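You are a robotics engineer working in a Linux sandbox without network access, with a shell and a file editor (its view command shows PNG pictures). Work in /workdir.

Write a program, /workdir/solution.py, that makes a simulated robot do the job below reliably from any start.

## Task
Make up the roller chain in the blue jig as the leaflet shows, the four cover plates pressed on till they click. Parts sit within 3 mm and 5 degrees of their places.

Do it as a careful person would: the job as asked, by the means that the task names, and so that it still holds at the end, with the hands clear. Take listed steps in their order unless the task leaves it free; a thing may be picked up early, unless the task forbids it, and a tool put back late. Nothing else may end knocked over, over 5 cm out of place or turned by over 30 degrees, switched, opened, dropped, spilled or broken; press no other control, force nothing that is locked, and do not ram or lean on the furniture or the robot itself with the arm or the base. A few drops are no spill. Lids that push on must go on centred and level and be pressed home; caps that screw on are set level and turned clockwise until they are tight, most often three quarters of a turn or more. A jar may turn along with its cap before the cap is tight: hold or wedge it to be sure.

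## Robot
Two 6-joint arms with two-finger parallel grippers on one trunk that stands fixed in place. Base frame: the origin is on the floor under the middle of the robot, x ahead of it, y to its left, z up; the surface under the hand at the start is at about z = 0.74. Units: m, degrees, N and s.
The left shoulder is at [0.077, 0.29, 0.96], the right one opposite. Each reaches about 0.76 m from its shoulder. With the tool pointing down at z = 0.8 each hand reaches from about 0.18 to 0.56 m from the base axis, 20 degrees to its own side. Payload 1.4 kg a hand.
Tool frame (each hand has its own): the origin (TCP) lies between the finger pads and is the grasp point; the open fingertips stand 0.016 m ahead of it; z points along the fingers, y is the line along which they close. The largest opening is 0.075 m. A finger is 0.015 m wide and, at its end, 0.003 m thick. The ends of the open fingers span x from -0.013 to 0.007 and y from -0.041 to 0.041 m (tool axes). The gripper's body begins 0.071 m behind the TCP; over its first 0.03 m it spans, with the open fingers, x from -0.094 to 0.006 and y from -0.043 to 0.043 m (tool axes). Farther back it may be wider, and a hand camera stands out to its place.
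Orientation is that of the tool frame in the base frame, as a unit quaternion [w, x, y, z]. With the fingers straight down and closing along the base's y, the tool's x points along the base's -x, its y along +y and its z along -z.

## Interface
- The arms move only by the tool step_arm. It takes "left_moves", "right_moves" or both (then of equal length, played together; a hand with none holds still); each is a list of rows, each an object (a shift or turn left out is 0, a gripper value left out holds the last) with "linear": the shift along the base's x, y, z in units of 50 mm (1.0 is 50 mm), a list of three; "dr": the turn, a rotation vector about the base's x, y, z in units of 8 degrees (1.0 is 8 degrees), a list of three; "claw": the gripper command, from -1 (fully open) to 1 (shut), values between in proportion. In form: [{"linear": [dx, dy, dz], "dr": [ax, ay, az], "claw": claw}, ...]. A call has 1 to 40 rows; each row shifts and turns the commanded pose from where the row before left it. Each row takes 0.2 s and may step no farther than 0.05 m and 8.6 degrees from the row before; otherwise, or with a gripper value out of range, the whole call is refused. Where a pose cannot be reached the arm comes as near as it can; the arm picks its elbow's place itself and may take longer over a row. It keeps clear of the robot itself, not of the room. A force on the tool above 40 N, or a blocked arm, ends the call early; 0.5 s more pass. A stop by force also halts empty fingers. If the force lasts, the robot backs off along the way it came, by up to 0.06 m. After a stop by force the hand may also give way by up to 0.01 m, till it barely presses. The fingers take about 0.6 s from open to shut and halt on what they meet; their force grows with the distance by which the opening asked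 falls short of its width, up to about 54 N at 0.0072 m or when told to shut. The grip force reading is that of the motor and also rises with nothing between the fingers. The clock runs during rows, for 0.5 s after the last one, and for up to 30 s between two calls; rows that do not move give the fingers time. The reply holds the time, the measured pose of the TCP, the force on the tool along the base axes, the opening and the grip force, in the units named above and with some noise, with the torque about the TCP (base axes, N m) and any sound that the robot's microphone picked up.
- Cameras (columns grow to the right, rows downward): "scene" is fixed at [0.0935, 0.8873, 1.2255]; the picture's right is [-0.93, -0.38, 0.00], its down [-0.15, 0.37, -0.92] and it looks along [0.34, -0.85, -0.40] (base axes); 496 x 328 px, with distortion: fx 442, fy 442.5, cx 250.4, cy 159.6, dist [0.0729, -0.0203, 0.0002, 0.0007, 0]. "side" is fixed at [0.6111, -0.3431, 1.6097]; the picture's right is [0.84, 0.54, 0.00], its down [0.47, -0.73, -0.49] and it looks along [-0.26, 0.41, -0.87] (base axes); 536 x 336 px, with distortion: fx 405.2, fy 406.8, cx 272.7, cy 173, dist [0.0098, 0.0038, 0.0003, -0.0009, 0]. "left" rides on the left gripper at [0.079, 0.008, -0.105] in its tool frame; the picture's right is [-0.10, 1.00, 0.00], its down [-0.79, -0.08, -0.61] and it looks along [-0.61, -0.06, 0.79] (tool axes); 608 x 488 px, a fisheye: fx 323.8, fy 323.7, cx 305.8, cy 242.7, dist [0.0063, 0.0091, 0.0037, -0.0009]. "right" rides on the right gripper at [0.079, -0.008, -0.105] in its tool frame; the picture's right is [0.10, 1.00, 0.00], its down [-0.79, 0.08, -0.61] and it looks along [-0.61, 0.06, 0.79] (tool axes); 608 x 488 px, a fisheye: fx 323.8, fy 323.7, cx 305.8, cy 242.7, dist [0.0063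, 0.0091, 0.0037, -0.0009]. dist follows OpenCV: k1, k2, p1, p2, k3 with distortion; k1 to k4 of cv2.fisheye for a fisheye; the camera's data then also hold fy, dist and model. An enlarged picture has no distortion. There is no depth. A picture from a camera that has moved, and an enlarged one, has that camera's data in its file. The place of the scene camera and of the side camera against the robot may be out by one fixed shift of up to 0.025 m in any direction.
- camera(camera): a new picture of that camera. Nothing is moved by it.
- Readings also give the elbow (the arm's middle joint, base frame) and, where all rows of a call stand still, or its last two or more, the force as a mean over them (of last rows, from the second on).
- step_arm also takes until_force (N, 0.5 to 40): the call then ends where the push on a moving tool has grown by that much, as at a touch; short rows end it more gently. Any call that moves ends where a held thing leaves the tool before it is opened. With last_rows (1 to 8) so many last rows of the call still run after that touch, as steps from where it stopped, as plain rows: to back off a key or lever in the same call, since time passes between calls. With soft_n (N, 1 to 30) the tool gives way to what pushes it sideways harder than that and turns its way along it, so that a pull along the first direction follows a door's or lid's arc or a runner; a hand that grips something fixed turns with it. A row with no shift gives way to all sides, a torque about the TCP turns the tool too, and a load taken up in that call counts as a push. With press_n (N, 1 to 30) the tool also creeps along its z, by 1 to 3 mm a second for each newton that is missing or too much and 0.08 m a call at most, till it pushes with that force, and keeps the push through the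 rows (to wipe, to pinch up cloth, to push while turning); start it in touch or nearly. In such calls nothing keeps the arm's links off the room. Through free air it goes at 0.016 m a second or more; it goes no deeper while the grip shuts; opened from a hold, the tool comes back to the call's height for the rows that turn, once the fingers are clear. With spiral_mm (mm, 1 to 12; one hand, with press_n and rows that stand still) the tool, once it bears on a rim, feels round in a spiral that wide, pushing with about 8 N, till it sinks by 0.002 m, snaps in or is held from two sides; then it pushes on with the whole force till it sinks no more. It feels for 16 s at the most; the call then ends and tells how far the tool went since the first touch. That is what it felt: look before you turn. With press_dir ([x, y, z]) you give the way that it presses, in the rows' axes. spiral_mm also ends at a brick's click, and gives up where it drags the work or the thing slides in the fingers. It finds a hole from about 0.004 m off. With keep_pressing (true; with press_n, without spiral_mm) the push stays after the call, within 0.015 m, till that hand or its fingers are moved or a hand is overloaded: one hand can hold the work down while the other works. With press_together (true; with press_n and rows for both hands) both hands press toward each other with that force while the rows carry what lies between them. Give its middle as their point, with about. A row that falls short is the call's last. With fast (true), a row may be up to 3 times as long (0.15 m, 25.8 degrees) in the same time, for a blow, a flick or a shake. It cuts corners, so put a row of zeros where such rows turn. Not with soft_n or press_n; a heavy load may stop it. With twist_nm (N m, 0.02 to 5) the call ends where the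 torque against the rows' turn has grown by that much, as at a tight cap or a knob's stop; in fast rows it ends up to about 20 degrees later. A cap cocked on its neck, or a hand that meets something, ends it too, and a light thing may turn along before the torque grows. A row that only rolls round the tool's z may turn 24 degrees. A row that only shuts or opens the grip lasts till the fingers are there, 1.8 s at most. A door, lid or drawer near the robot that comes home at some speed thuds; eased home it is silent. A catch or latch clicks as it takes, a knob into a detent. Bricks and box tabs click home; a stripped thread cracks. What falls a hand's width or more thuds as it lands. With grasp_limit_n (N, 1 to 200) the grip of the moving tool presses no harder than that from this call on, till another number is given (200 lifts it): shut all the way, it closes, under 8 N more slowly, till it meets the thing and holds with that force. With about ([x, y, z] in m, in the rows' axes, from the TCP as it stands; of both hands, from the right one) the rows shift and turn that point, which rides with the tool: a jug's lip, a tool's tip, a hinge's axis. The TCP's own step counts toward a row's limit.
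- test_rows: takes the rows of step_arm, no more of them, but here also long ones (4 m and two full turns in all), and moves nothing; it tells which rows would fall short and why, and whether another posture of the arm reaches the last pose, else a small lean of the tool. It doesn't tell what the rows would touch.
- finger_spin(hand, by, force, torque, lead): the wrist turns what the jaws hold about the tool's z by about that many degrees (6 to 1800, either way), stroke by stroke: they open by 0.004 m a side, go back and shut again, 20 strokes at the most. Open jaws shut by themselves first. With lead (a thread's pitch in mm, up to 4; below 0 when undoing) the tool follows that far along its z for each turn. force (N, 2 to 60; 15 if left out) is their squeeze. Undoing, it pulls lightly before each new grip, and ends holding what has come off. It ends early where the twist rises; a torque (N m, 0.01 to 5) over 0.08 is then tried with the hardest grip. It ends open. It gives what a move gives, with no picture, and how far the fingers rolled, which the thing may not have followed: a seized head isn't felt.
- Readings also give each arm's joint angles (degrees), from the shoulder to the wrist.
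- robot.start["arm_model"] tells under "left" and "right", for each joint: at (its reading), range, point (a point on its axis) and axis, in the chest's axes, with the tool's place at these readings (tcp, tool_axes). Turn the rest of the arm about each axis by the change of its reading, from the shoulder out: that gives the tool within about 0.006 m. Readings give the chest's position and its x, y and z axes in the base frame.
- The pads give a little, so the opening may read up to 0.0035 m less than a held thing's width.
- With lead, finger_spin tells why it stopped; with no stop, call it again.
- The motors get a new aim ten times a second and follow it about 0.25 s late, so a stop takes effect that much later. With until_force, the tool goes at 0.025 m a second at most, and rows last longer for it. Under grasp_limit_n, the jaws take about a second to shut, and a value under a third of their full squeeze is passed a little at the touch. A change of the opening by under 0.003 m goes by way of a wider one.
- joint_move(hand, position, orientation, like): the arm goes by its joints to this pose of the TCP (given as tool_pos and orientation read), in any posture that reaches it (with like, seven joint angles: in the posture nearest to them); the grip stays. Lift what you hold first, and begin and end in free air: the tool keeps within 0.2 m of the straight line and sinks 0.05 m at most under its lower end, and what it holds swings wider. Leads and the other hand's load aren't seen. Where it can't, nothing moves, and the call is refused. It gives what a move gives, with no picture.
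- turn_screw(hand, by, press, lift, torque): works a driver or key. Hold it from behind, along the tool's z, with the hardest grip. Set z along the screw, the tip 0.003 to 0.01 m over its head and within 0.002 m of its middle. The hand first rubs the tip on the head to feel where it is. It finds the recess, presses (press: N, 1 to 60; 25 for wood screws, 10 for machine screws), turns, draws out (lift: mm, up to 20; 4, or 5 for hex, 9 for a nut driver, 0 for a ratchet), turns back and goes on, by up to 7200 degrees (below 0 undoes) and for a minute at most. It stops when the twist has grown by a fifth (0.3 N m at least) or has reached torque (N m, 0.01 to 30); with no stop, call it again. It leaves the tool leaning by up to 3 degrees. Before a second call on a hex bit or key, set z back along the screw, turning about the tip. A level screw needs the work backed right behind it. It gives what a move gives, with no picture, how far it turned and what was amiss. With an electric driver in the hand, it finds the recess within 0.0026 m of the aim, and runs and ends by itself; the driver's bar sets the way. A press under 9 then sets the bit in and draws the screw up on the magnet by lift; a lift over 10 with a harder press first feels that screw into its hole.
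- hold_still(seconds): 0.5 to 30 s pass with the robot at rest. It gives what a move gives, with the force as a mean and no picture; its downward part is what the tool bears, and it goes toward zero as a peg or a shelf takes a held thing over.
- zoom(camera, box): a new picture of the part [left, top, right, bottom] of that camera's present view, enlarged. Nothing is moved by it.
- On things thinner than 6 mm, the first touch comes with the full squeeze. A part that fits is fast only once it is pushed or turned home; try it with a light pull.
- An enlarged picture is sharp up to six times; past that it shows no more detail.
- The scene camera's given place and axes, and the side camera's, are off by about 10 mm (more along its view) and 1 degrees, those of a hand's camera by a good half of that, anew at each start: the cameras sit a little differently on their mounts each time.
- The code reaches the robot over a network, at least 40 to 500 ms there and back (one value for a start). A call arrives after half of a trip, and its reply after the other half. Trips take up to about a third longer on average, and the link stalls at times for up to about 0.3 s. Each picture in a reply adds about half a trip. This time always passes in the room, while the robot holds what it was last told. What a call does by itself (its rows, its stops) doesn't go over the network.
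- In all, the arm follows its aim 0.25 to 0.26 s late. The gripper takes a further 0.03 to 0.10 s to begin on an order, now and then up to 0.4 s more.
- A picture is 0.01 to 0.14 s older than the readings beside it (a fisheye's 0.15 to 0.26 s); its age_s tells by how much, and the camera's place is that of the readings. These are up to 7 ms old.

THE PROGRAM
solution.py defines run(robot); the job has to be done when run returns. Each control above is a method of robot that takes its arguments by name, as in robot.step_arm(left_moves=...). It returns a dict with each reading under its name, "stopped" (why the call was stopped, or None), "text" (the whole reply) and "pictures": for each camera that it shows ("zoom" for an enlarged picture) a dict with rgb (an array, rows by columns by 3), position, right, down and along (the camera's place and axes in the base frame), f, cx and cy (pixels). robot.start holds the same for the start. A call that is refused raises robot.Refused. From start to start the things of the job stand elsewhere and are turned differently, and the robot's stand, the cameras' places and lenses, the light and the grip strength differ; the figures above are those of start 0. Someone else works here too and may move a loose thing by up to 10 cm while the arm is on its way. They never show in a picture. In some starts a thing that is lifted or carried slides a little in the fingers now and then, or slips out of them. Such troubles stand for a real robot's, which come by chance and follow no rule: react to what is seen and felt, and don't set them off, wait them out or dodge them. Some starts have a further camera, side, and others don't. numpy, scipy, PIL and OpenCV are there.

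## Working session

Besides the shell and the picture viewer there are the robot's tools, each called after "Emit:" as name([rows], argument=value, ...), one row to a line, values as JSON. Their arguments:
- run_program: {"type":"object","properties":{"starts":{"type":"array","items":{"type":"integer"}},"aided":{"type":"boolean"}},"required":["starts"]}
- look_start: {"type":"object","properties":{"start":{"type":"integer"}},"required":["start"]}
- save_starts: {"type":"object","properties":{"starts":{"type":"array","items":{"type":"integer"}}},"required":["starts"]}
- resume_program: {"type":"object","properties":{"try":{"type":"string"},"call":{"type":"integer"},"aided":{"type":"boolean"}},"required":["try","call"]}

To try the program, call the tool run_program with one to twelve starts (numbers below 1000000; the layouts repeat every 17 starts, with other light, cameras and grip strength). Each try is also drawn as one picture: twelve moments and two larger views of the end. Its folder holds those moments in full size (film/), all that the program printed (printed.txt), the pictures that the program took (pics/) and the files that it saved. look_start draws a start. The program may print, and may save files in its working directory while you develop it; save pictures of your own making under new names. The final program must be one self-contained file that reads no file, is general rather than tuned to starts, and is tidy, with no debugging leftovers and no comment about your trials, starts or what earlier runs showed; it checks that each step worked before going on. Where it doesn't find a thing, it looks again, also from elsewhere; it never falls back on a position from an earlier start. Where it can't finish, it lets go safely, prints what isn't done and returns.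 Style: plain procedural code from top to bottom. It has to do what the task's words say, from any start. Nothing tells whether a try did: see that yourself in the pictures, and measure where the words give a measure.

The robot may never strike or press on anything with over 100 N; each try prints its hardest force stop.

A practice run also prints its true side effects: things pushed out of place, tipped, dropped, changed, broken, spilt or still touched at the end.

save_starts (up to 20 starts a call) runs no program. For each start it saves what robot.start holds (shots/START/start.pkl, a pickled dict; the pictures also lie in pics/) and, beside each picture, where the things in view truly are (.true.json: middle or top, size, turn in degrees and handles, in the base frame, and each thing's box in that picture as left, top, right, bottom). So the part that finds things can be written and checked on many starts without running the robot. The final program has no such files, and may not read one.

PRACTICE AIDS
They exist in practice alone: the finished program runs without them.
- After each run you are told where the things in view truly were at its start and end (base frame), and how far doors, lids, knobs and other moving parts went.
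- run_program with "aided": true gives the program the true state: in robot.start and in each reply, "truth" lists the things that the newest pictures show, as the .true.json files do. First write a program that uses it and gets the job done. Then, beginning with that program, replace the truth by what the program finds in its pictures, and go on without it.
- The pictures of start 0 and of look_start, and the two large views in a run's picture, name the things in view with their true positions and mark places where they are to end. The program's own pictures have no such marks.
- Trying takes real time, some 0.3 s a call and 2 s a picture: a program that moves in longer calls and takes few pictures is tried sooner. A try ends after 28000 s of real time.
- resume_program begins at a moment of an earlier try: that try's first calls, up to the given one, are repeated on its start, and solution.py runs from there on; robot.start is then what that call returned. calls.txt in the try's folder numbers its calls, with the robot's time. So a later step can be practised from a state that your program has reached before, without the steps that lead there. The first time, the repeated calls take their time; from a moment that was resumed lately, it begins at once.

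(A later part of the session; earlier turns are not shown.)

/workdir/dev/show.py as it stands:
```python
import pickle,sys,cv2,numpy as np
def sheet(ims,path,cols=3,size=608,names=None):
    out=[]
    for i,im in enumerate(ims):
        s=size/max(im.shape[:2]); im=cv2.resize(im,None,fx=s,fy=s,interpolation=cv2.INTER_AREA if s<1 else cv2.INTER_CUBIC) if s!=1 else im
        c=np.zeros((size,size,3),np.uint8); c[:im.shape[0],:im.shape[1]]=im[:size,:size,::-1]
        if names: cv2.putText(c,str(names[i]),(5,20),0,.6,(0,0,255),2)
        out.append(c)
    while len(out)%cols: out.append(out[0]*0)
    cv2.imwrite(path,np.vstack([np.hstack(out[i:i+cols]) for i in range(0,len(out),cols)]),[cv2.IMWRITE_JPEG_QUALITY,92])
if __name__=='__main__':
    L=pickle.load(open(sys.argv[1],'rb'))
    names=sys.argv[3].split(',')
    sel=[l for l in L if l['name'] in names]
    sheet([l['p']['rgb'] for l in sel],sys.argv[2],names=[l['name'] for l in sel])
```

Emit:
run_program(starts=[9,11,0,2,3,4,6,12,14,15,16,1])

```text
start 9: the program ran to its end; ended at 1464 s after 755 calls; force stops 0; side effects: none; picture: runs/023_start9/film.png
truly, at the start (base frame, m): pin link middle [0.359, 0.265, 0.76], turned 3.0 degrees; pin link middle [0.571, 0.236, 0.76], turned -170.0 degrees; pin link middle [0.331, 0.362, 0.76], turned 99.0 degrees; pin link middle [0.537, 0.064, 0.76], turned -110.0 degrees; roller link middle [0.608, 0.333, 0.754], turned -164.0 degrees; roller link middle [0.319, -0.017, 0.754], turned -104.0 degrees; roller link middle [0.405, 0.172, 0.754], turned 60.0 degrees; roller link middle [0.575, -0.087, 0.754], turned -101.0 degrees; roller link middle [0.656, -0.269, 0.754], turned -103.0 degrees; cover plate middle [0.357, -0.245,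 0.757], turned -79.0 degrees; cover plate middle [0.414, -0.236, 0.757], turned -84.0 degrees; cover plate middle [0.471, -0.227, 0.757], turned -80.0 degrees; cover plate middle [0.528, -0.218, 0.757], turned -78.0 degrees; cover plate rest middle [0.443, -0.231, 0.747], turned 9.0 degrees; small thread die middle [0.39, 0.41, 0.745], turned -102.0 degrees; leaflet middle [0.679, 0.0, 0.887], turned -90.0 degrees
truly, at the end (base frame, m): pin link middle [0.485, 0.041, 0.767], turned -90.0 degrees; pin link middle [0.485, -0.023, 0.767], turned -91.0 degrees; pin link middle [0.485, 0.105, 0.767], turned -89.0 degrees; pin link middle [0.485, -0.086, 0.767], turned 89.0 degrees; roller link middle [0.486, 0.009, 0.765], turned -90.0 degrees; roller link middle [0.485, 0.073, 0.765], turned 91.0 degrees; roller link middle [0.485, 0.136, 0.765], turned 90.0 degrees; roller link middle [0.485, -0.054, 0.765], turned -91.0 degrees; roller link middle [0.485, -0.118, 0.765], turned -89.0 degrees; cover plate middle [0.485, -0.086, 0.781], turned -90.0 degrees; cover plate middle [0.485, -0.022, 0.781], turned -91.0 degrees; cover plate middle [0.485, 0.041, 0.781], turned -90.0 degrees; cover plate middle [0.485, 0.105, 0.781], turned -90.0 degrees; small thread die middle [0.39, 0.41, 0.745], turned -102.0 degrees; large thread die middle [0.415, 0.485, 0.747], turned -91.0 degrees; largest thread die middle [0.485, 0.405, 0.749], turned -80.0 degrees
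A pin link slipped out of the left hand.
A pin link slipped out of the left hand.
A roller link slipped out of the left hand.
A roller link slipped out of the right hand.
calls 755 sim 1464.1 real 2487 cpu 282

start 11: the program ran to its end; ended at 773 s after 456 calls; force stops 0; side effects: none; picture: runs/023_start11/film.png
truly, at the start (base frame, m): pin link middle [0.485, 0.355, 0.76], turned -176.0 degrees; pin link middle [0.318, 0.344, 0.76], turned 53.0 degrees; pin link middle [0.392, 0.394, 0.76], turned 68.0 degrees; pin link middle [0.547, 0.207, 0.76], turned -56.0 degrees; roller link middle [0.341, -0.039, 0.754], turned -43.0 degrees; roller link middle [0.328, 0.15, 0.754], turned -24.0 degrees; roller link middle [0.43, 0.127, 0.754], turned 103.0 degrees; roller link middle [0.351, 0.246, 0.754], turned 163.0 degrees; roller link middle [0.542, -0.079, 0.754], turned 80.0 degrees; cover plate middle [0.339, -0.223, 0.757], turned -84.0 degrees; cover plate middle [0.397, -0.218, 0.757], turned -89.0 degrees; cover plate middle [0.455, -0.214, 0.757], turned -85.0 degrees; cover plate middle [0.512, -0.21, 0.757], turned -83.0 degrees; small thread die middle [0.39, 0.46, 0.745], turned -102.0 degrees; largest thread die middle [0.485, 0.455, 0.749], turned -80.0 degrees; cover plate rest middle [0.426, -0.216, 0.747], turned 4.0 degrees
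truly, at the end (base frame, m): pin link middle [0.485, 0.091, 0.767], turned -90.0 degrees; pin link middle [0.485, -0.036, 0.767], turned -91.0 degrees; pin link middle [0.485, 0.155, 0.767], turned 90.0 degrees; pin link middle [0.485, 0.027, 0.767], turned -91.0 degrees; roller link middle [0.485, -0.068, 0.765], turned -90.0 degrees; roller link middle [0.485, 0.187, 0.765], turned -89.0 degrees; roller link middle [0.485, 0.122, 0.765], turned 89.0 degrees; roller link middle [0.485, 0.059, 0.765], turned 91.0 degrees; roller link middle [0.485, -0.004, 0.765], turned 90.0 degrees; cover plate middle [0.485, -0.036, 0.781], turned -91.0 degrees; cover plate middle [0.485, 0.091, 0.781], turned -89.0 degrees; cover plate middle [0.485, 0.028, 0.781], turned -91.0 degrees; cover plate middle [0.485, 0.155, 0.781], turned -91.0 degrees; small thread die middle [0.39, 0.46, 0.745], turned -102.0 degrees; large thread die middle [0.415, 0.535, 0.747], turned -91.0 degrees; largest thread die middle [0.485, 0.455, 0.749], turned -80.0 degrees
A pin link slipped out of the left hand.
A pin link slipped out of the right hand.
A cover plate slipped out of the right hand.
calls 456 sim 773.0 real 1468 cpu 136

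start 0: the program ran to its end; ended at 833 s after 470 calls; force stops 0; side effects: none; picture: runs/023_start0/film.png
truly, at the start (base frame, m): pin link middle [0.571, 0.271, 0.76], turned -156.0 degrees; pin link middle [0.356, 0.375, 0.76], turned -24.0 degrees; pin link middle [0.605, 0.411, 0.76], turned -31.0 degrees; pin link middle [0.354, 0.152, 0.76], turned 24.0 degrees; roller link middle [0.37, 0.26, 0.754], turned 175.0 degrees; roller link middle [0.537, 0.171, 0.754], turned 125.0 degrees; roller link middle [0.306, -0.047, 0.754], turned 116.0 degrees; roller link middle [0.363, 0.049, 0.754], turned -6.0 degrees; roller link middle [0.558, 0.083, 0.754], turned -116.0 degrees; cover plate middle [0.373, -0.175, 0.757], turned -77.0 degrees; cover plate middle [0.43, -0.163, 0.757], turned -82.0 degrees; cover plate middle [0.487, -0.152, 0.757], turned -78.0 degrees; cover plate middle [0.544, -0.14, 0.757], turned -76.0 degrees; cover plate rest middle [0.459, -0.157, 0.747], turned 11.0 degrees; small thread die middle [0.39, 0.46, 0.745], turned -102.0 degrees; leaflet middle [0.679, -0.019, 0.887], turned -91.0 degrees
truly, at the end (base frame, m): pin link middle [0.485, -0.036, 0.767], turned -91.0 degrees; pin link middle [0.485, 0.155, 0.767], turned -90.0 degrees; pin link middle [0.485, 0.027, 0.767], turned -90.0 degrees; pin link middle [0.485, 0.091, 0.767], turned 90.0 degrees; roller link middle [0.486, 0.059, 0.765], turned -90.0 degrees; roller link middle [0.485, 0.187, 0.765], turned 90.0 degrees; roller link middle [0.485, 0.123, 0.765], turned -89.0 degrees; roller link middle [0.485, -0.067, 0.765], turned -90.0 degrees; roller link middle [0.486, -0.004, 0.765], turned -91.0 degrees; cover plate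 middle [0.485, 0.027, 0.781], turned -90.0 degrees; cover plate middle [0.485, -0.036, 0.781], turned -91.0 degrees; cover plate middle [0.485, 0.155, 0.781], turned -91.0 degrees; cover plate middle [0.485, 0.091, 0.781], turned -90.0 degrees; small thread die middle [0.39, 0.46, 0.745], turned -102.0 degrees; large thread die middle [0.415, 0.535, 0.747], turned -91.0 degrees; largest thread die middle [0.485, 0.455, 0.749], turned -80.0 degrees
A roller link slipped out of the left hand.
A roller link slipped out of the left hand.
A roller link slipped out of the left hand.
calls 470 sim 832.8 real 1581 cpu 152

start 2: the program ran to its end; ended at 718 s after 405 calls; force stops 0; side effects: none; picture: runs/023_start2/film.png
truly, at the start (base frame, m): pin link middle [0.461, 0.048, 0.76], turned 100.0 degrees; pin link middle [0.384, 0.357, 0.76], turned 55.0 degrees; pin link middle [0.628, 0.318, 0.76], turned 173.0 degrees; pin link middle [0.526, 0.279, 0.76], turned -65.0 degrees; roller link middle [0.534, 0.367, 0.754], turned -90.0 degrees; roller link middle [0.596, 0.149, 0.754], turned -81.0 degrees; roller link middle [0.431, -0.029, 0.754], turned 17.0 degrees; roller link middle [0.449, 0.265, 0.754], turned 104.0 degrees; roller link middle [0.597, -0.031, 0.754], turned 159.0 degrees; cover plate middle [0.427, -0.179, 0.757], turned -77.0 degrees; cover plate middle [0.484, -0.168, 0.757], turned -82.0 degrees; cover plate middle [0.541, -0.157, 0.757], turned -78.0 degrees; cover plate middle [0.598, -0.147, 0.757], turned -76.0 degrees; cover plate rest middle [0.512, -0.163, 0.747], turned 11.0 degrees; small thread die middle [0.44, 0.46, 0.745], turned -102.0 degrees; largest thread die middle [0.535, 0.455, 0.749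], turned -80.0 degrees
truly, at the end (base frame, m): pin link middle [0.535, 0.028, 0.767], turned 90.0 degrees; pin link middle [0.535, 0.092, 0.767], turned 90.0 degrees; pin link middle [0.534, -0.035, 0.767], turned 90.0 degrees; pin link middle [0.535, 0.155, 0.767], turned -90.0 degrees; roller link middle [0.534, 0.367, 0.754], turned -90.0 degrees; roller link middle [0.596, 0.149, 0.754], turned -81.0 degrees; roller link middle [0.535, 0.124, 0.793], turned 91.0 degrees; roller link middle [0.535, 0.123, 0.765], turned 90.0 degrees; roller link middle [0.597, -0.031, 0.754], turned 159.0 degrees; cover plate middle [0.427, -0.179, 0.757], turned -77.0 degrees; cover plate middle [0.484, -0.168, 0.757], turned -82.0 degrees; cover plate middle [0.541, -0.157, 0.757], turned -78.0 degrees; cover plate middle [0.598, -0.147, 0.757], turned -76.0 degrees; small thread die middle [0.44, 0.46, 0.745], turned -102.0 degrees; large thread die middle [0.465, 0.535, 0.747], turned -91.0 degrees; largest thread die middle [0.535, 0.455, 0.749], turned -80.0 degrees
A pin link slipped out of the left hand.
A roller link slipped out of the left hand.
A roller link slipped out of the left hand.
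Not done: no roller link at -128 mm from the middle of the jig.
Not done: no roller link at -64 mm from the middle of the jig.
Not done: no roller link at 0 mm from the middle of the jig.
Not done: no roller link at 128 mm from the middle of the jig.
Not done: no cover plate at -96 mm from the middle of the jig.
Not done: no cover plate at -32 mm from the middle of the jig.
Not done: no cover plate at 32 mm from the middle of the jig.
Not done: no cover plate at 96 mm from the middle of the jig.
calls 405 sim 717.5 real 1305 cpu 171

start 3: the program ran to its end; ended at 934 s after 508 calls; force stops 0; side effects: none; picture: runs/023_start3/film.png
truly, at the start (base frame, m): pin link middle [0.398, 0.246, 0.76], turned 26.0 degrees; pin link middle [0.621, 0.087, 0.76], turned 101.0 degrees; pin link middle [0.438, 0.362, 0.76], turned -95.0 degrees; pin link middle [0.579, 0.34, 0.76], turned 27.0 degrees; roller link middle [0.485, 0.113, 0.754], turned 80.0 degrees; roller link middle [0.463, 0.025, 0.754], turned 135.0 degrees; roller link middle [0.541, 0.262, 0.754], turned 163.0 degrees; roller link middle [0.388, -0.136, 0.754], turned 11.0 degrees; roller link middle [0.358, 0.011, 0.754], turned -146.0 degrees; cover plate middle [0.369, -0.222, 0.757], turned -91.0 degrees; cover plate middle [0.426, -0.225, 0.757], turned -96.0 degrees; cover plate middle [0.484, -0.229, 0.757], turned -92.0 degrees; cover plate middle [0.542, -0.232, 0.757], turned -90.0 degrees; cover plate rest middle [0.455, -0.227, 0.747], turned -3.0 degrees; small thread die middle [0.44, 0.46, 0.745], turned -102.0 degrees; largest thread die middle [0.535, 0.455, 0.749], turned -80.0 degrees
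truly, at the end (base frame, m): pin link middle [0.535, 0.091, 0.767], turned 90.0 degrees; pin link middle [0.534, -0.036, 0.767], turned 90.0 degrees; pin link middle [0.534, 0.155, 0.767], turned -90.0 degrees; pin link middle [0.535, 0.027, 0.767], turned 90.0 degrees; roller link middle [0.535, 0.123, 0.765], turned 89.0 degrees; roller link middle [0.535, -0.068, 0.765], turned 90.0 degrees; roller link middle [0.534, 0.187, 0.765], turned 90.0 degrees; roller link middle [0.534, -0.004, 0.765], turned 89.0 degrees; roller link middle [0.535, 0.059, 0.765], turned -89.0 degrees; cover plate middle [0.534, -0.036, 0.781], turned -90.0 degrees; cover plate middle [0.535, 0.027, 0.781], turned -90.0 degrees; cover plate middle [0.534, 0.155, 0.781], turned -90.0 degrees; cover plate middle [0.534, 0.091, 0.781], turned -90.0 degrees; small thread die middle [0.44, 0.46, 0.745], turned -102.0 degrees; large thread die middle [0.465, 0.535, 0.747], turned -91.0 degrees; cover plate rest middle [0.455, -0.227, 0.747], turned -3.0 degrees
A pin link slipped out of the left hand.
A pin link slipped out of the left hand.
A pin link slipped out of the left hand.
A pin link slipped out of the left hand.
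A pin link slipped out of the left hand.
A pin link slipped out of the left hand.
calls 508 sim 933.8 real 1668 cpu 158

start 4: the program ran to its end; ended at 840 s after 411 calls; force stops 0; side effects: none; picture: runs/023_start4/film.png
truly, at the start (base frame, m): pin link middle [0.461, 0.328, 0.76], turned 92.0 degrees; pin link middle [0.556, 0.207, 0.76], turned 112.0 degrees; pin link middle [0.558, 0.029, 0.76], turned -149.0 degrees; pin link middle [0.66, 0.254, 0.76], turned 0.0 degrees; roller link middle [0.602, 0.325, 0.754], turned -60.0 degrees; roller link middle [0.415, 0.203, 0.754], turned -28.0 degrees; roller link middle [0.343, 0.019, 0.754], turned 25.0 degrees; roller link middle [0.391, 0.089, 0.754], turned -85.0 degrees; roller link middle [0.423, -0.108, 0.754], turned -158.0 degrees; cover plate middle [0.417, -0.258, 0.757], turned -91.0 degrees; cover plate middle [0.475, -0.262, 0.757], turned -96.0 degrees; cover plate middle [0.533, -0.265, 0.757], turned -92.0 degrees; cover plate middle [0.591, -0.268, 0.757], turned -90.0 degrees; large thread die middle [0.415, 0.485, 0.747], turned -91.0 degrees; small thread die middle [0.39, 0.41, 0.745], turned -102.0 degrees; largest thread die middle [0.485, 0.405, 0.749], turned -80.0 degrees
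truly, at the end (base frame, m): pin link middle [0.485, 0.105, 0.767], turned 90.0 degrees; pin link middle [0.485, 0.041, 0.767], turned 90.0 degrees; pin link middle [0.484, -0.086, 0.767], turned -90.0 degrees; pin link middle [0.485, -0.023, 0.767], turned 90.0 degrees; roller link middle [0.485, 0.009, 0.765], turned -90.0 degrees; roller link middle [0.485, 0.072, 0.765], turned -90.0 degrees; roller link middle [0.484, -0.054, 0.765], turned -90.0 degrees; roller link middle [0.485, 0.137, 0.765], turned -91.0 degrees; roller link middle [0.484, -0.118, 0.765], turned -90.0 degrees; cover plate middle [0.484, -0.023, 0.781], turned -90.0 degrees; cover plate middle [0.484, -0.086, 0.781], turned -90.0 degrees; cover plate middle [0.485, 0.041, 0.781], turned -90.0 degrees; cover plate middle [0.485, 0.105, 0.781], turned -90.0 degrees; small thread die middle [0.39, 0.41, 0.745], turned -102.0 degrees; large thread die middle [0.415, 0.485, 0.747], turned -91.0 degrees; largest thread die middle [0.485, 0.405, 0.749], turned -80.0 degrees
A pin link slipped out of the left hand.
A pin link slipped out of the left hand.
A pin link slipped out of the left hand.
calls 411 sim 839.6 real 1444 cpu 108

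start 6: the program ran to its end; ended at 977 s after 522 calls; force stops 0; side effects: none; picture: runs/023_start6/film.png
truly, at the start (base frame, m): pin link middle [0.664, 0.078, 0.76], turned -95.0 degrees; pin link middle [0.463, 0.375, 0.76], turned -70.0 degrees; pin link middle [0.518, 0.115, 0.76], turned -153.0 degrees; pin link middle [0.395, 0.269, 0.76], turned -94.0 degrees; roller link middle [0.545, 0.255, 0.754], turned 171.0 degrees; roller link middle [0.463, 0.212, 0.754], turned -69.0 degrees; roller link middle [0.436, 0.039, 0.754], turned 158.0 degrees; roller link middle [0.687, -0.204, 0.754], turned 177.0 degrees; roller link middle [0.503, -0.074, 0.754], turned 139.0 degrees; cover plate middle [0.427, -0.215, 0.757], turned -83.0 degrees; cover plate middle [0.485, -0.21, 0.757], turned -88.0 degrees; cover plate middle [0.543, -0.205, 0.757], turned -84.0 degrees; cover plate middle [0.6, -0.2, 0.757], turned -82.0 degrees; cover plate rest middle [0.514, -0.207, 0.747], turned 5.0 degrees; small thread die middle [0.49, 0.46, 0.745], turned -102.0 degrees
truly, at the end (base frame, m): pin link middle [0.584, 0.029, 0.767], turned -90.0 degrees; pin link middle [0.585, 0.156, 0.767], turned -89.0 degrees; pin link middle [0.585, -0.035, 0.767], turned -91.0 degrees; pin link middle [0.585, 0.092, 0.767], turned 90.0 degrees; roller link middle [0.585, 0.124, 0.765], turned 90.0 degrees; roller link middle [0.585, 0.061, 0.765], turned -90.0 degrees; roller link middle [0.584, -0.067, 0.765], turned 90.0 degrees; roller link middle [0.584, 0.188, 0.765], turned -91.0 degrees; roller link middle [0.585, -0.004, 0.765], turned 91.0 degrees; cover plate middle [0.442, -0.191, 0.754], turned -85.0 degrees; cover plate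 middle [0.485, -0.21, 0.757], turned -88.0 degrees; cover plate middle [0.543, -0.205, 0.757], turned -84.0 degrees; cover plate middle [0.6, -0.2, 0.757], turned -82.0 degrees; small thread die middle [0.49, 0.46, 0.745], turned -102.0 degrees; large thread die middle [0.515, 0.535, 0.747], turned -91.0 degrees; cover plate rest middle [0.514, -0.207, 0.747], turned 5.0 degrees
A pin link slipped out of the left hand.
A pin link slipped out of the left hand.
A cover plate slipped out of the right hand.
Not done: no roller link at -64 mm from the middle of the jig.
Not done: no cover plate at -96 mm from the middle of the jig.
Not done: no cover plate at -32 mm from the middle of the jig.
Not done: no cover plate at 32 mm from the middle of the jig.
Not done: no cover plate at 96 mm from the middle of the jig.
calls 522 sim 976.6 real 1887 cpu 379

start 12: the program crashed; ended at 598 s after 308 calls; force stops 0; side effects: none; picture: runs/023_start12/film.png
truly, at the start (base frame, m): pin link middle [0.462, 0.041, 0.76], turned 48.0 degrees; pin link middle [0.735, 0.186, 0.76], turned 151.0 degrees; pin link middle [0.365, -0.032, 0.76], turned 129.0 degrees; pin link middle [0.541, 0.193, 0.76], turned -175.0 degrees; roller link middle [0.422, 0.152, 0.754], turned 58.0 degrees; roller link middle [0.456, -0.088, 0.754], turned 65.0 degrees; roller link middle [0.364, -0.168, 0.754], turned 139.0 degrees; roller link middle [0.595, 0.084, 0.754], turned -72.0 degrees; roller link middle [0.598, -0.124, 0.754], turned 98.0 degrees; cover plate middle [0.379, -0.243, 0.757], turned -108.0 degrees; cover plate middle [0.433, -0.263, 0.757], turned -113.0 degrees; cover plate middle [0.488, -0.283, 0.757], turned -109.0 degrees; cover plate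 middle [0.542, -0.304, 0.757], turned -107.0 degrees; cover plate rest middle [0.461, -0.273, 0.747], turned -20.0 degrees; small thread die middle [0.44, 0.36, 0.745], turned -102.0 degrees; largest thread die middle [0.535, 0.355, 0.749], turned -80.0 degrees
truly, at the end (base frame, m): pin link middle [0.535, 0.055, 0.767], turned 90.0 degrees; pin link middle [0.534, -0.072, 0.767], turned 90.0 degrees; pin link middle [0.535, -0.136, 0.767], turned 90.0 degrees; pin link middle [0.163, -0.053, 0.055], turned -111.0 degrees; roller link middle [0.422, 0.152, 0.754], turned 58.0 degrees; roller link middle [0.456, -0.088, 0.754], turned 65.0 degrees; roller link middle [0.364, -0.168, 0.754], turned 139.0 degrees; roller link middle [0.595, 0.084, 0.754], turned -72.0 degrees; roller link middle [0.598, -0.124, 0.754], turned 98.0 degrees; cover plate middle [0.379, -0.243, 0.757], turned -108.0 degrees; cover plate middle [0.433, -0.263, 0.757], turned -113.0 degrees; cover plate middle [0.488, -0.283, 0.757], turned -109.0 degrees; cover plate middle [0.542, -0.304, 0.757], turned -107.0 degrees; cover plate rest middle [0.461, -0.273, 0.747], turned -20.0 degrees; leaflet middle [0.701, -0.117, 0.887], turned -90.0 degrees; largest thread die middle [0.535, 0.355, 0.749], turned -80.0 degrees
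A pin link slipped out of the left hand.
A pin link slipped out of the right hand.
A pin link slipped out of the right hand.
Traceback (most recent call last):
  File "solution.py", line 1607, in run
    t0=_time.time(); _run(_Robot(robot)); print('calls',_S['n'],'sim',_S['t'],'real %.0f'%(_time.time()-t0),'cpu %.0f'%_time.process_time())
                     ~~~~^^^^^^^^^^^^^^^
  File "solution.py", line 1520, in run
    make_chain(robot, hands, things)
    ~~~~~~~~~~^^^^^^^^^^^^^^^^^^^^^^
  File "solution.py", line 1505, in make_chain
    if not lay_parts(robot, hands, things):
           ~~~~~~~~~^^^^^^^^^^^^^^^^^^^^^^
  File "solution.py", line 1480, in lay_parts
    survey(robot, hands, things, VIEWS, kind)
    ~~~~~~^^^^^^^^^^^^^^^^^^^^^^^^^^^^^^^^^^^
  File "solution.py", line 1556, in g
    r=f(*a,**k)
  File "solution.py", line 1226, in survey
    look(robot, hand, things, lost)
    ~~~~^^^^^^^^^^^^^^^^^^^^^^^^^^^
  File "solution.py", line 1198, in look
    for part in find_fallen(picture, lost, things, fallen_turns(lost), tiles_round(tool(hand)[:2, 3], 230))[:3]:
                ~~~~~~~~~~~^^^^^^^^^^^^^^^^^^^^^^^^^^^^^^^^^^^^^^^^^^^^^^^^^^^^^^^^^^^^^^^^^^^^^^^^^^^^^^^^
  File "solution.py", line 1556, in g
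    r=f(*a,**k)
  File "solution.py", line 665, in find_fallen
    for T in scan(picture, kind, turns, tiles, things, 40)]
             ~~~~^^^^^^^^^^^^^^^^^^^^^^^^^^^^^^^^^^^^^^^^^
  File "solution.py", line 644, in scan
    mask(free, apply(inv(picture['pose']) @ thing['pose'], hull(thing['kind']) * 1.06))
    ~~~~^^^^^^^^^^^^^^^^^^^^^^^^^^^^^^^^^^^^^^^^^^^^^^^^^^^^^^^^^^^^^^^^^^^^^^^^^^^^^^^
  File "solution.py", line 323, in mask
    cv2.fillConvexPoly(picture['clear'], outline, 0)
    ~~~~~~~~~~~~~~~~~~^^^^^^^^^^^^^^^^^^^^^^^^^^^^^^
cv2.error: OpenCV(4.12.0) /io/opencv/modules/imgproc/src/drawing.cpp:2404: error: (-215:Assertion failed) points.checkVector(2, CV_32S) >= 0 in function 'fillConvexPoly'

start 14: the program ran to its end; ended at 866 s after 497 calls; force stops 0; side effects: none; picture: runs/023_start14/film.png
truly, at the start (base frame, m): pin link middle [0.41, 0.256, 0.76], turned -104.0 degrees; pin link middle [0.326, 0.192, 0.76], turned -160.0 degrees; pin link middle [0.339, -0.153, 0.76], turned 171.0 degrees; pin link middle [0.542, 0.122, 0.76], turned -85.0 degrees; roller link middle [0.396, -0.06, 0.754], turned -89.0 degrees; roller link middle [0.563, -0.191, 0.754], turned 98.0 degrees; roller link middle [0.559, -0.002, 0.754], turned 175.0 degrees; roller link middle [0.549, -0.087, 0.754], turned -44.0 degrees; roller link middle [0.423, -0.214, 0.754], turned -105.0 degrees; cover plate middle [0.38, -0.316, 0.757], turned -91.0 degrees; cover plate middle [0.438, -0.319, 0.757], turned -96.0 degrees; cover plate middle [0.495, -0.322, 0.757], turned -92.0 degrees; cover plate middle [0.553, -0.325, 0.757], turned -90.0 degrees; small thread die middle [0.39, 0.36, 0.745], turned -102.0 degrees; largest thread die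 middle [0.485, 0.355, 0.749], turned -80.0 degrees; cover plate rest middle [0.467, -0.321, 0.747], turned -3.0 degrees
truly, at the end (base frame, m): pin link middle [0.484, 0.055, 0.767], turned -90.0 degrees; pin link middle [0.485, -0.073, 0.767], turned -90.0 degrees; pin link middle [0.485, -0.136, 0.767], turned 90.0 degrees; pin link middle [0.485, -0.009, 0.767], turned -90.0 degrees; roller link middle [0.485, 0.087, 0.765], turned -93.0 degrees; roller link middle [0.485, -0.104, 0.765], turned 91.0 degrees; roller link middle [0.485, -0.168, 0.765], turned 88.0 degrees; roller link middle [0.485, 0.023, 0.765], turned -90.0 degrees; roller link middle [0.485, -0.041, 0.765], turned -90.0 degrees; cover plate middle [0.485, -0.136, 0.781], turned -90.0 degrees; cover plate middle [0.485, -0.073, 0.781], turned -91.0 degrees; cover plate middle [0.485, 0.055, 0.781], turned -90.0 degrees; cover plate middle [0.485, -0.009, 0.781], turned -91.0 degrees; small thread die middle [0.39, 0.36, 0.745], turned -102.0 degrees; large thread die middle [0.415, 0.435, 0.747], turned -91.0 degrees; cover plate rest middle [0.467, -0.321, 0.747], turned -3.0 degrees
A roller link slipped out of the right hand.
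A roller link slipped out of the right hand.
A cover plate slipped out of the right hand.
calls 497 sim 866.0 real 1577 cpu 150

start 15: the program ran to its end; ended at 680 s after 380 calls; force stops 0; side effects: none; picture: runs/023_start15/film.png
truly, at the start (base frame, m): pin link middle [0.547, 0.231, 0.76], turned 124.0 degrees; pin link middle [0.318, 0.336, 0.76], turned -171.0 degrees; pin link middle [0.421, 0.192, 0.76], turned -131.0 degrees; pin link middle [0.621, 0.231, 0.76], turned -21.0 degrees; roller link middle [0.309, -0.111, 0.754], turned 73.0 degrees; roller link middle [0.338, 0.053, 0.754], turned -71.0 degrees; roller link middle [0.546, 0.02, 0.754], turned -79.0 degrees; roller link middle [0.404, 0.024, 0.754], turned -128.0 degrees; roller link middle [0.548, -0.096, 0.754], turned -42.0 degrees; cover plate middle [0.375, -0.257, 0.757], turned -90.0 degrees; cover plate middle [0.433, -0.259, 0.757], turned -95.0 degrees; cover plate middle [0.491, -0.261, 0.757], turned -91.0 degrees; cover plate middle [0.549, -0.263, 0.757], turned -89.0 degrees; cover plate rest middle [0.462, -0.26, 0.747], turned -2.0 degrees; small thread die middle [0.39, 0.41, 0.745], turned -102.0 degrees; largest thread die middle [0.485, 0.405, 0.749], turned -80.0 degrees
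truly, at the end (base frame, m): pin link middle [0.485, -0.023, 0.767], turned 90.0 degrees; pin link middle [0.485, 0.105, 0.767], turned -91.0 degrees; pin link middle [0.485, 0.041, 0.767], turned -90.0 degrees; pin link middle [0.484, -0.086, 0.767], turned -90.0 degrees; roller link middle [0.485, 0.073, 0.765], turned 89.0 degrees; roller link middle [0.485, 0.137, 0.765], turned -88.0 degrees; roller link middle [0.484, -0.118, 0.765], turned -89.0 degrees; roller link middle [0.485, -0.054, 0.765], turned -90.0 degrees; roller link middle [0.485, 0.009, 0.765], turned -90.0 degrees; cover plate middle [0.484, -0.086, 0.781], turned -90.0 degrees; cover plate middle [0.485, -0.022, 0.781], turned -90.0 degrees; cover plate middle [0.485, 0.041, 0.781], turned -91.0 degrees; cover plate middle [0.485, 0.105, 0.781], turned -91.0 degrees; small thread die middle [0.39, 0.41, 0.745], turned -102.0 degrees; large thread die middle [0.415, 0.485, 0.747], turned -91.0 degrees; largest thread die middle [0.485, 0.405, 0.749], turned -80.0 degrees
A roller link slipped out of the right hand.
calls 380 sim 679.9 real 1335 cpu 110

start 16: the program ran to its end; ended at 894 s after 481 calls; force stops 0; side effects: none; picture: runs/023_start16/film.png
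truly, at the start (base frame, m): pin link middle [0.334, 0.211, 0.76], turned 110.0 degrees; pin link middle [0.55, 0.072, 0.76], turned -132.0 degrees; pin link middle [0.571, 0.355, 0.76], turned -131.0 degrees; pin link middle [0.56, -0.084, 0.76], turned -43.0 degrees; roller link middle [0.44, 0.091, 0.754], turned -94.0 degrees; roller link middle [0.548, 0.158, 0.754], turned 99.0 degrees; roller link middle [0.423, 0.198, 0.754], turned -52.0 degrees; roller link middle [0.384, 0.003, 0.754], turned 136.0 degrees; roller link middle [0.362, -0.146, 0.754], turned -81.0 degrees; cover plate middle [0.433, -0.234, 0.757], turned -78.0 degrees; cover plate middle [0.49, -0.224, 0.757], turned -83.0 degrees; cover plate middle [0.548, -0.214, 0.757], turned -79.0 degrees; cover plate middle [0.605, -0.204, 0.757], turned -77.0 degrees; cover plate rest middle [0.519, -0.219, 0.747], turned 10.0 degrees; small thread die middle [0.39, 0.41, 0.745], turned -102.0 degrees; leaflet middle [0.677, 0.055, 0.887], turned -89.0 degrees
truly, at the end (base frame, m): pin link middle [0.485, 0.105, 0.767], turned 90.0 degrees; pin link middle [0.486, 0.041, 0.767], turned -90.0 degrees; pin link middle [0.485, -0.086, 0.767], turned -90.0 degrees; pin link middle [0.485, -0.022, 0.767], turned -90.0 degrees; roller link middle [0.485, 0.137, 0.765], turned -89.0 degrees; roller link middle [0.486, 0.009, 0.765], turned 90.0 degrees; roller link middle [0.486, 0.073, 0.765], turned -89.0 degrees; roller link middle [0.486, -0.118, 0.765], turned 91.0 degrees; roller link middle [0.486, -0.054, 0.765], turned -90.0 degrees; cover plate middle [0.485, -0.022, 0.781], turned -90.0 degrees; cover plate middle [0.485, -0.086, 0.781], turned -90.0 degrees; cover plate middle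 [0.486, 0.041, 0.781], turned -91.0 degrees; cover plate middle [0.485, 0.105, 0.781], turned -90.0 degrees; small thread die middle [0.39, 0.41, 0.745], turned -102.0 degrees; large thread die middle [0.415, 0.485, 0.747], turned -91.0 degrees; largest thread die middle [0.485, 0.405, 0.749], turned -80.0 degrees
A pin link slipped out of the left hand.
A roller link slipped out of the left hand.
A roller link slipped out of the left hand.
calls 481 sim 894.0 real 1578 cpu 152

start 1: the program ran to its end; ended at 953 s after 583 calls; force stops 0; side effects: none; picture: runs/023_start1/film.png
truly, at the start (base frame, m): pin link middle [0.373, 0.152, 0.76], turned -64.0 degrees; pin link middle [0.613, 0.427, 0.76], turned 1.0 degrees; pin link middle [0.391, 0.304, 0.76], turned -131.0 degrees; pin link middle [0.506, 0.361, 0.76], turned -85.0 degrees; roller link middle [0.605, 0.058, 0.754], turned 17.0 degrees; roller link middle [0.415, -0.129, 0.754], turned 67.0 degrees; roller link middle [0.605, -0.044, 0.754], turned 171.0 degrees; roller link middle [0.587, 0.212, 0.754], turned 119.0 degrees; roller link middle [0.442, 0.017, 0.754], turned 72.0 degrees; cover plate middle [0.4, -0.208, 0.757], turned -85.0 degrees; cover plate middle [0.458, -0.205, 0.757], turned -90.0 degrees; cover plate middle [0.516, -0.202, 0.757], turned -86.0 degrees; cover plate middle [0.574, -0.199, 0.757], turned -84.0 degrees; cover plate rest middle [0.487, -0.204, 0.747], turned 3.0 degrees; small thread die middle [0.44, 0.46, 0.745], turned -102.0 degrees; leaflet middle [0.724, 0.06, 0.887], turned -90.0 degrees
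truly, at the end (base frame, m): pin link middle [0.535, 0.091, 0.767], turned -90.0 degrees; pin link middle [0.535, -0.036, 0.767], turned -92.0 degrees; pin link middle [0.535, 0.155, 0.767], turned -88.0 degrees; pin link middle [0.535, 0.027, 0.767], turned -90.0 degrees; roller link middle [0.536, 0.123, 0.765], turned 89.0 degrees; roller link middle [0.535, -0.068, 0.765], turned -90.0 degrees; roller link middle [0.536, -0.005, 0.765], turned 90.0 degrees; roller link middle [0.535, 0.059, 0.765], turned 90.0 degrees; roller link middle [0.535, 0.187, 0.765], turned 90.0 degrees; cover plate middle [0.535, 0.027, 0.781], turned -90.0 degrees; cover plate middle [0.535, 0.091, 0.781], turned -90.0 degrees; cover plate middle [0.535, -0.036, 0.781], turned -91.0 degrees; cover plate middle [0.535, 0.155, 0.781], turned -88.0 degrees; small thread die middle [0.44, 0.46, 0.745], turned -102.0 degrees; large thread die middle [0.465, 0.535, 0.747], turned -91.0 degrees; largest thread die middle [0.535, 0.455, 0.749], turned -80.0 degrees
A pin link slipped out of the left hand.
A pin link slipped out of the left hand.
A pin link slipped out of the left hand.
A pin link slipped out of the left hand.
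calls 583 sim 953.0 real 1739 cpu 154
```

```bash
cd /workdir; python3 dev/sm.py 023 | cut -c1-420
```

```text
023_start0  S pL10:1 pL10:1 pL25:1 pL30:1 rL10:1 rL10:1 rL20:1 rR10:1 rL10[DROP@202][PUT-FAIL0@204] K I rL35[DROP@228][PUT-FAIL0@230] K I rL15[DROP@252][DOWN-FAIL@254] K I rL45[TAKE-FAIL@269] K S rL15>dn rL45>dn rL10:1 cR10:1 cR20:1 cR35:1 cR45:1 P+37.5 P+36.8 P+37.5 P+38.9 || calls 470 sim 832.8 real 1581 cpu 152
023_start1  S pL10[DROP@28][PUT-FAIL0@30] K I pL10[SLIP@44][PUT-FAIL0@44] K I pL10:1 pL15[DROP@75][PUT-FAIL0@77] K I pL15:1 pL25:1 pL25x>dn pL35[DROP@164][PUT-FAIL0@166] K I pR25:1 rL20:1 rL40:1 rR45:1 rL10:1 rR20[UNSEATED@336] P-[UNSEATED@346][PUT-FAIL4@346] I rR35x>dn I rR30:1 cR20:1 cR30:1 cR45:7 cR15>dn cL10:2 P+37.4 P+37.3 P+38.4 P+39.0 || calls 583 sim 953.0 real 1739 cpu 154
023_start11  S pL10:1 pL10[DROP@49][PUT-FAIL0@51] K I pL10:1 pL15:1 S pL15>dn pL-12>dn pR15[DROP@179][PUT-FAIL0@181] K I pR15:3 rL10:1 rL15:1 rR20:1 rR10:1 rL10:1 cR15[DROP@326][PUT-FAIL0@328] I cR15:1 cR25:1 cR35:1 cR45:1 P+38.1 P+37.8 P+38.7 P+39.3 || calls 456 sim 773.0 real 1468 cpu 136
023_start12  S pR10:1 pL20:1 pL30[DROP@68][PUT-FAIL0@70] K I pL52x>dn pR20:1 S pR25x>dn I pR25[DROP@183][PUT-FAIL0@185] K I pR35[thud@212][DROP@212][DOWN-FAIL@214] K I S || ^^^^^^^^^^^^^^^^^^^^^^^^^^^^ | cv2.error: OpenCV(4.12.0) /io/opencv/modules/imgproc/src/drawing.cpp:2404: error: (-215:Assertion failed) points.checkVector(2, CV_32S) >= 0 in function 'fillConvexPoly'
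023_start14  S pR10[TAKE-FAIL@16] pL10:1 pR10:1 pL20:1 pL30:1 rR10:1 rR20:1 rR40[DROP@165][PUT-FAIL0@167] K I rR45>dn rR20:1 rL10:2 rR10[DROP@255][PUT-FAIL0@257] K I rR10:1 cR10:1 cR10:1 cR15[DROP@337][PUT-FAIL0@339] K I cL25[TAKE-FAIL@366] cR25[TAKE-FAIL@376] cL25[TAKE-FAIL@379] cR15:1 cR25x>dn cL10:2 P+37.8 P+38.0 P+39.3 P+40.1 || calls 497 sim 866.0 real 1577 cpu 150
023_start15  S pL10:4 pL15:1 pL25:1 pL25x>dn pR20:1 rR10:1 rL10:1 rR30[DROP@169][PUT-FAIL0@171] K I rR15:1 rL10:1 rR10:3 cR10:1 cR15:1 cR25:1 cR40:3 P+38.5 P+38.9 P+39.3 P+39.6 || calls 380 sim 679.9 real 1335 cpu 110
023_start16  S pL10:1 pL20[DROP@45][PUT-FAIL0@47] K I pR52>dn pR10:1 pL25:1 pR25:1 rL10[DROP@151][PUT-FAIL0@153] K I rL10:1 rR15:3 rL20[DROP@232][PUT-FAIL0@234] K I rL30:1 rR10:1 S rL15>dn I rL10:1 cR10:1 cR20:1 cR30:1 cR45:1 P+37.9 P+37.7 P+38.0 P+38.4 || calls 481 sim 894.0 real 1578 cpu 152
023_start2  S pL10[DROP@23][PUT-FAIL0@25] K I pL10:3 pL15:1 pL20:1 pL25x>dn pL30:1 rL10[DROP@142][PUT-FAIL0@144] K I rL52>dn rL15[DROP@183][PUT-FAIL0@185] K I rR25[TAKE-FAIL@216] I rR15[TAKE-FAIL@228] K I rL10:1 rL25[TAKE-FAIL@283] K rL25[TAKE-FAIL@293] K rL25[TAKE-FAIL@300] K rL25[TAKE-FAIL@307] K rL25[TAKE-FAIL@314] K rL25[TAKE-FAIL@321] K rL25[TAKE-FAIL@328] K rL25[TAKE-FAIL@338] K rL25[TAKE-FAIL@349] K rL25[TAKE-
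023_start3  S pL10[SLIP@24][PUT-FAIL0@24] K I pL10[DROP@38][PUT-FAIL0@40] K I pL15[SLIP@56][DOWN-FAIL@56] K I pL-12[DROP@67][DOWN-FAIL@69] K I pL-25>dn pL10[SLIP@96][PUT-FAIL0@96] K I pL10[DROP@106][PUT-FAIL0@108] K I pL52>dn pL10:1 pL15:1 pL25:1 pL35:1 rL15:1 rL20:2 rL30:1 rL10:1 rR20:1 cR25:1 cR35:1 cR45:1 cR10>dn cL10:2 P+37.9 P+37.8 P+38.6 P+39.1 || calls 508 sim 933.8 real 1668 cpu 158
023_start4  S pL10[DROP@25][PUT-FAIL0@27] K I pL15[DROP@37][PUT-FAIL0@39] K I pL10:1 pL25[DROP@68][PUT-FAIL0@70] K I pR15>dn I pR10:1 pL5:1 pL35x>dn pL20:1 rL10:1 rR10:1 rL20:1 rL10:1 rR5:1 cR10:1 cR15:1 cR25:1 cR40:1 P+38.1 P+38.7 P+38.6 P+39.0 || calls 411 sim 839.6 real 1444 cpu 108
023_start6  S pL25:1 pL25[DROP@51][PUT-FAIL0@53] K I pL52>dn pL25:1 pL45[DROP@113][PUT-FAIL0@115] K I pL45:1 pL45:1 rL25:1 rL30:1 rR35x>dn rR40:1 rL20:1 rR30:1 cR35[DROP@313][PUT-FAIL0@315] K I[UNSEATED@334] K S rL5[TAKE-FAIL@367] K I S rL5[TAKE-FAIL@408] K I S S || 2 mm from the middle of the jig. | Not done: no cover plate at 32 mm from the middle of the jig. | Not done: no cover plate at 96 mm from the middle of t
023_start9  S pL10:1 pL20[DROP@47][PUT-FAIL0@49] K I pL10:1 pL20[DROP@86][PUT-FAIL0@88] K I pL20:1 S pL35>dn I pR25:1 rL10[DROP@181][PUT-FAIL0@183] K I rL5[UNSEATED@225][PUT-FAIL1@225] I[UNSEATED@227] K[UNSEATED@232] K rL15x>dn I pL15>dn I pR52>dn pL10:1 S pL25>dn pR15[TAKE-FAIL@385] K pR52>dn pL10:1 rR10[SLIP@432][PUT-FAIL0@432] K I rL10:1 rR25:2 rL40:1 rR52x>dn rR10:1 S rL45>dn rL10:3 cR10:1 cR15:1 cR25:1 cR40:1 P+
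```

```bash
cd /workdir && cat dev/lg.sh; W=190 dev/lg.sh 023_start2 183 295
```

```text
#!/bin/sh
# run from to
awk -v a=$2 -v b=$3 '$1>=a && $1<=b' /workdir/runs/$1/log.txt | grep -v -e 'sight_jig (' -e 'steer True' ${4:+-e $4} | sed -e 's/   */ /g' | cut -c1-${W:-200}
 183 323.1 DROP roller link (0.8 63.9 63.9|-0.6 -0.1 -178.0)
 185 325.1 <sight_held None width 0.0
 185 325.1 <put_in False
 185 325.1 seek roller link [ -3.6 63.3 -75.3 75.3 -147.1 87.3]
 187 327.6 <update_map c(-108,-239,15) c(-52,-229,15) c(4,-217,15) c(62,-208,13) r(-103,-89,0) r(61,90,0) r(-2,308,0) r(63,-90,0)
 187 327.6 <find_fallen 0.45(-21,-113,54 l5) 0.41(9,-143,48 l7) 0.41(-10,-135,22 l82)
 188 327.6 <refit False (-23.0 -113.0 40.0|5.8 -1.4 66.6) 0.31 0.29 0.31 0.32
 190 336.6 <update_map c(-108,-239,15) c(-52,-229,15) c(4,-217,15) c(62,-208,13) r(-104,-90,0) r(62,88,0) r(-1,307,0) r(63,-90,0)
 190 336.6 <find_fallen 0.91(-27,-95,18 l51) 0.43(-23,93,22 l11) 0.42(-23,2,24 l24)
 191 336.6 <refit True (-37.4 -95.2 9.7|0.4 50.9 0.3) 0.33 0.32 0.73 0.74
 191 336.6 inspect 
 192 344.0 check_seated 
 193 344.0 <check_seated True (0.2 95.8 6.5|0.1 -0.1 -0.3) 0.30 0.30
 194 346.4 check_seated 
 195 346.4 <check_seated True (0.9 31.9 5.8|0.2 0.4 0.6) 0.28 0.27
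 197 354.9 check_seated 
 198 354.9 <check_seated True (-0.2 -32.0 5.9|-0.1 0.1 -0.2) 0.24 0.74
 199 357.1 check_seated 
 200 357.1 <check_seated True (-0.4 -96.1 6.3|0.1 0.3 -0.3) 0.79 0.77
 200 357.1 take right roller link (-37.4 -95.2 9.7|0.4 50.9 0.3) tilt 25 width 58
 202 362.1 <update_map c(-108,-239,15) c(-51,-229,14) c(6,-219,13) c(62,-208,14) r(-104,-90,0) r(62,89,0) r(-1,307,0) r(62,-92,0) r~(-37,-95,9)
 205 366.9 <refit True (-36.1 -96.1 7.9|-1.1 49.0 -1.4) 0.49 0.48 0.48 0.49
 207 368.8 <refit True (-34.9 -98.0 3.2|-1.8 41.3 -1.9) 0.27 0.24 0.47 0.28
 212 374.4 <refit True (-30.9 -97.3 0.7|-1.7 33.0 -2.9) 0.61 0.61 0.62 0.62
 214 376.3 <refit True (-27.6 -98.2 -0.8|-2.0 25.2 -4.4) 0.43 0.42 0.47 0.46
 216 380.4 <take False width 68.9
 216 380.4 inspect 
 218 388.1 check_seated 
 219 388.1 <check_seated True (0.2 95.8 6.7|0.2 -0.0 -0.2) 0.32 0.28
 220 390.5 check_seated 
 221 390.5 <check_seated True (0.7 31.9 6.1|0.0 0.3 0.4) 0.40 0.27
 223 399.0 check_seated 
 224 399.0 <check_seated True (-0.2 -32.0 6.0|-0.0 0.1 -0.3) 0.70 0.74
 225 401.3 check_seated 
 226 401.3 <check_seated True (-0.4 -96.0 6.4|0.3 0.1 -0.4) 0.81 0.79
 226 401.3 take right roller link (-27.6 -98.2 -0.8|-2.0 25.2 -4.4) tilt 15 width 58
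 228 406.7 <update_map c(-108,-239,15) c(-51,-229,13) c(5,-218,14) c(62,-208,14) r(-104,-89,0) r(61,89,0) r(-1,307,0) r(61,-92,0)
 228 406.7 <take False width 69.0
 228 406.7 seek roller link [-20.2 -99.2]
 230 411.6 <update_map c(-108,-239,15) c(-51,-228,13) c(5,-217,14) c(62,-207,14) r(-105,-89,1) r(61,89,0) r(-1,307,0) r(62,-90,0)
 230 411.6 <find_fallen 0.52(0,-192,11 l88) 0.51(46,-199,14 l80) 0.46(175,-199,16 l86)
 231 411.6 <refit True (1.2 -207.1 9.3|-2.1 88.6 90.0) 0.50 0.47 0.49 0.50
 232 411.6 <refit True (38.4 -186.1 20.5|2.5 -79.7 100.2) 0.46 0.35 0.46 0.42
 233 411.6 <refit False (176.6 -185.2 15.2|3.2 -86.4 85.0) 0.40 0.33 0.40 0.33
 233 411.6 inspect 
 235 427.2 check_seated 
 236 427.2 <check_seated True (0.3 95.8 6.6|0.0 0.1 -0.3) 0.32 0.32
 237 429.7 check_seated 
 238 429.7 <check_seated True (0.6 31.9 6.2|0.2 0.3 0.6) 0.39 0.27
 240 438.3 check_seated 
 241 438.3 <check_seated True (-0.3 -32.0 6.1|-0.1 0.0 -0.3) 0.29 0.75
 242 441.2 check_seated 
 243 441.2 <check_seated True (-0.4 -96.2 6.3|0.0 0.4 -0.2) 0.81 0.77
 244 445.7 take left roller link (-105.0 -89.8 1.2|-0.3 0.3 -71.8) tilt 10 width 58
 246 450.2 <update_map c(-109,-240,15) c(-52,-227,15) c(5,-218,14) c(62,-207,14) r(-104,-89,0) r(61,89,0) r(-1,307,0) r(60,-90,0)
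 248 453.5 <refit True (-104.5 -90.0 0.6|-0.3 0.3 -72.8) 0.80 0.80
 253 458.9 <refit True (-104.4 -89.8 1.2|-0.3 0.5 -72.8) 0.81 0.81
 254 460.8 <take True width 56.7
 254 460.8 put_in 64
 256 466.3 <sight_held in jig (-5.1 61.5 59.3|0.4 1.2 0.5) hold (3.8 0.3 33.1|-10.3) 0.41 0.64
 259 470.8 <steer False miss [ 1.6 -0.5 3.7 -0.3 -0.5 -0.2]
 260 470.8 <sight_held in jig (-1.4 63.6 45.1|0.3 0.4 0.6) hold (3.9 0.3 32.9|-10.2) 0.80 0.37
 265 479.0 <move touch miss [ 0.1 0.3 1.1 0.2 0.1 0.1] F [-0.5, 0.7, -0.9]
 266 479.0 <sight_held in jig (-0.7 64.3 39.1|-0.0 0.2 0.6) hold (3.9 0.3 33.0|-10.1) 0.75 0.36
 267 481.1 <steer False miss [ 0.8 0.1 -14.9 -0.0 0.2 -0.0]
 269 484.3 check_seated 
 270 484.3 <check_seated True (0.1 64.1 9.2|0.5 0.7 0.4) 0.72 0.31
 270 484.3 <put_in True
 270 484.3 take left roller link (61.6 89.0 -0.8|-0.2 0.1 8.6) tilt 25 width 58
 272 487.6 <update_map c(-109,-240,15) c(-52,-227,15) c(5,-218,14) c(62,-207,14) r(61,89,-1) r(-1,307,0) r(61,-90,-1)
 278 497.3 <steer False miss [-3.1 1.0 -2.3 0.1 0.6 -0.0]
 279 497.3 <refit True (61.7 89.6 -0.4|0.0 0.3 8.6) 0.46 0.46 0.46 0.46
 282 500.4 <refit False (61.7 89.6 -0.4|0.0 0.3 8.6) 0.34 0.35 0.36 0.36
 283 502.5 <take False width 74.7
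 283 502.5 seek roller link [ 57.2 89.5]
 285 505.1 <update_map c(-109,-240,15) c(-52,-227,15) c(5,-218,14) c(62,-207,14) r(-1,307,0) r(61,-90,-1) r(62,89,0)
 285 505.1 take left roller link (62.4 90.0 -0.5|0.1 -0.1 9.0) tilt 25 width 58
 287 510.1 <update_map c(-109,-240,15) c(-52,-227,15) c(5,-218,14) c(62,-207,14) r(-1,307,0) r(60,-89,-1) r(62,89,0)
 289 513.4 <refit True (62.4 88.5 0.1|0.3 0.2 9.5) 0.46 0.46 0.46 0.46
 292 516.4 <refit False (62.4 88.5 0.1|0.3 0.2 9.5) 0.32 0.31 0.31 0.32
 293 518.4 <take False width 74.7
 293 518.4 seek roller link [ 59.3 88.0]
 295 521.1 <update_map c(-109,-240,15) c(-52,-227,15) c(5,-218,14) c(62,-207,14) r(-1,307,0) r(60,-89,-1) r(63,90,0)
 295 521.1 take left roller link (63.2 90.0 -0.6|-0.0 -0.1 -171.1) tilt 25 width 58
```

```bash
cd /workdir && cat dev/v.py; python3 dev/v.py 023_start2 500 3 o187 o191 o205 o214 o270 o279 o282 o289 o292
```

```text
import sys,cv2,glob
sys.path.insert(0,'/workdir/dev')
from show import sheet
d=sys.argv[1]; size=int(sys.argv[2]); cols=int(sys.argv[3]); fs=[]
for a in sys.argv[4:]:
    fs+= [f'/workdir/runs/{d}/o{int(a[1:]):04d}.jpg'] if a[0]=='o' else sorted(glob.glob(f'/workdir/runs/{d}/pics/{int(a):03d}_*.png')) if a.isdigit() else sorted(glob.glob(f'/workdir/runs/{d}/{a}'))
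sheet([cv2.imread(f)[...,::-1] for f in fs],'/workdir/dev/a.jpg',cols=cols,size=size,names=[f.split('/')[-1] for f in fs])
```

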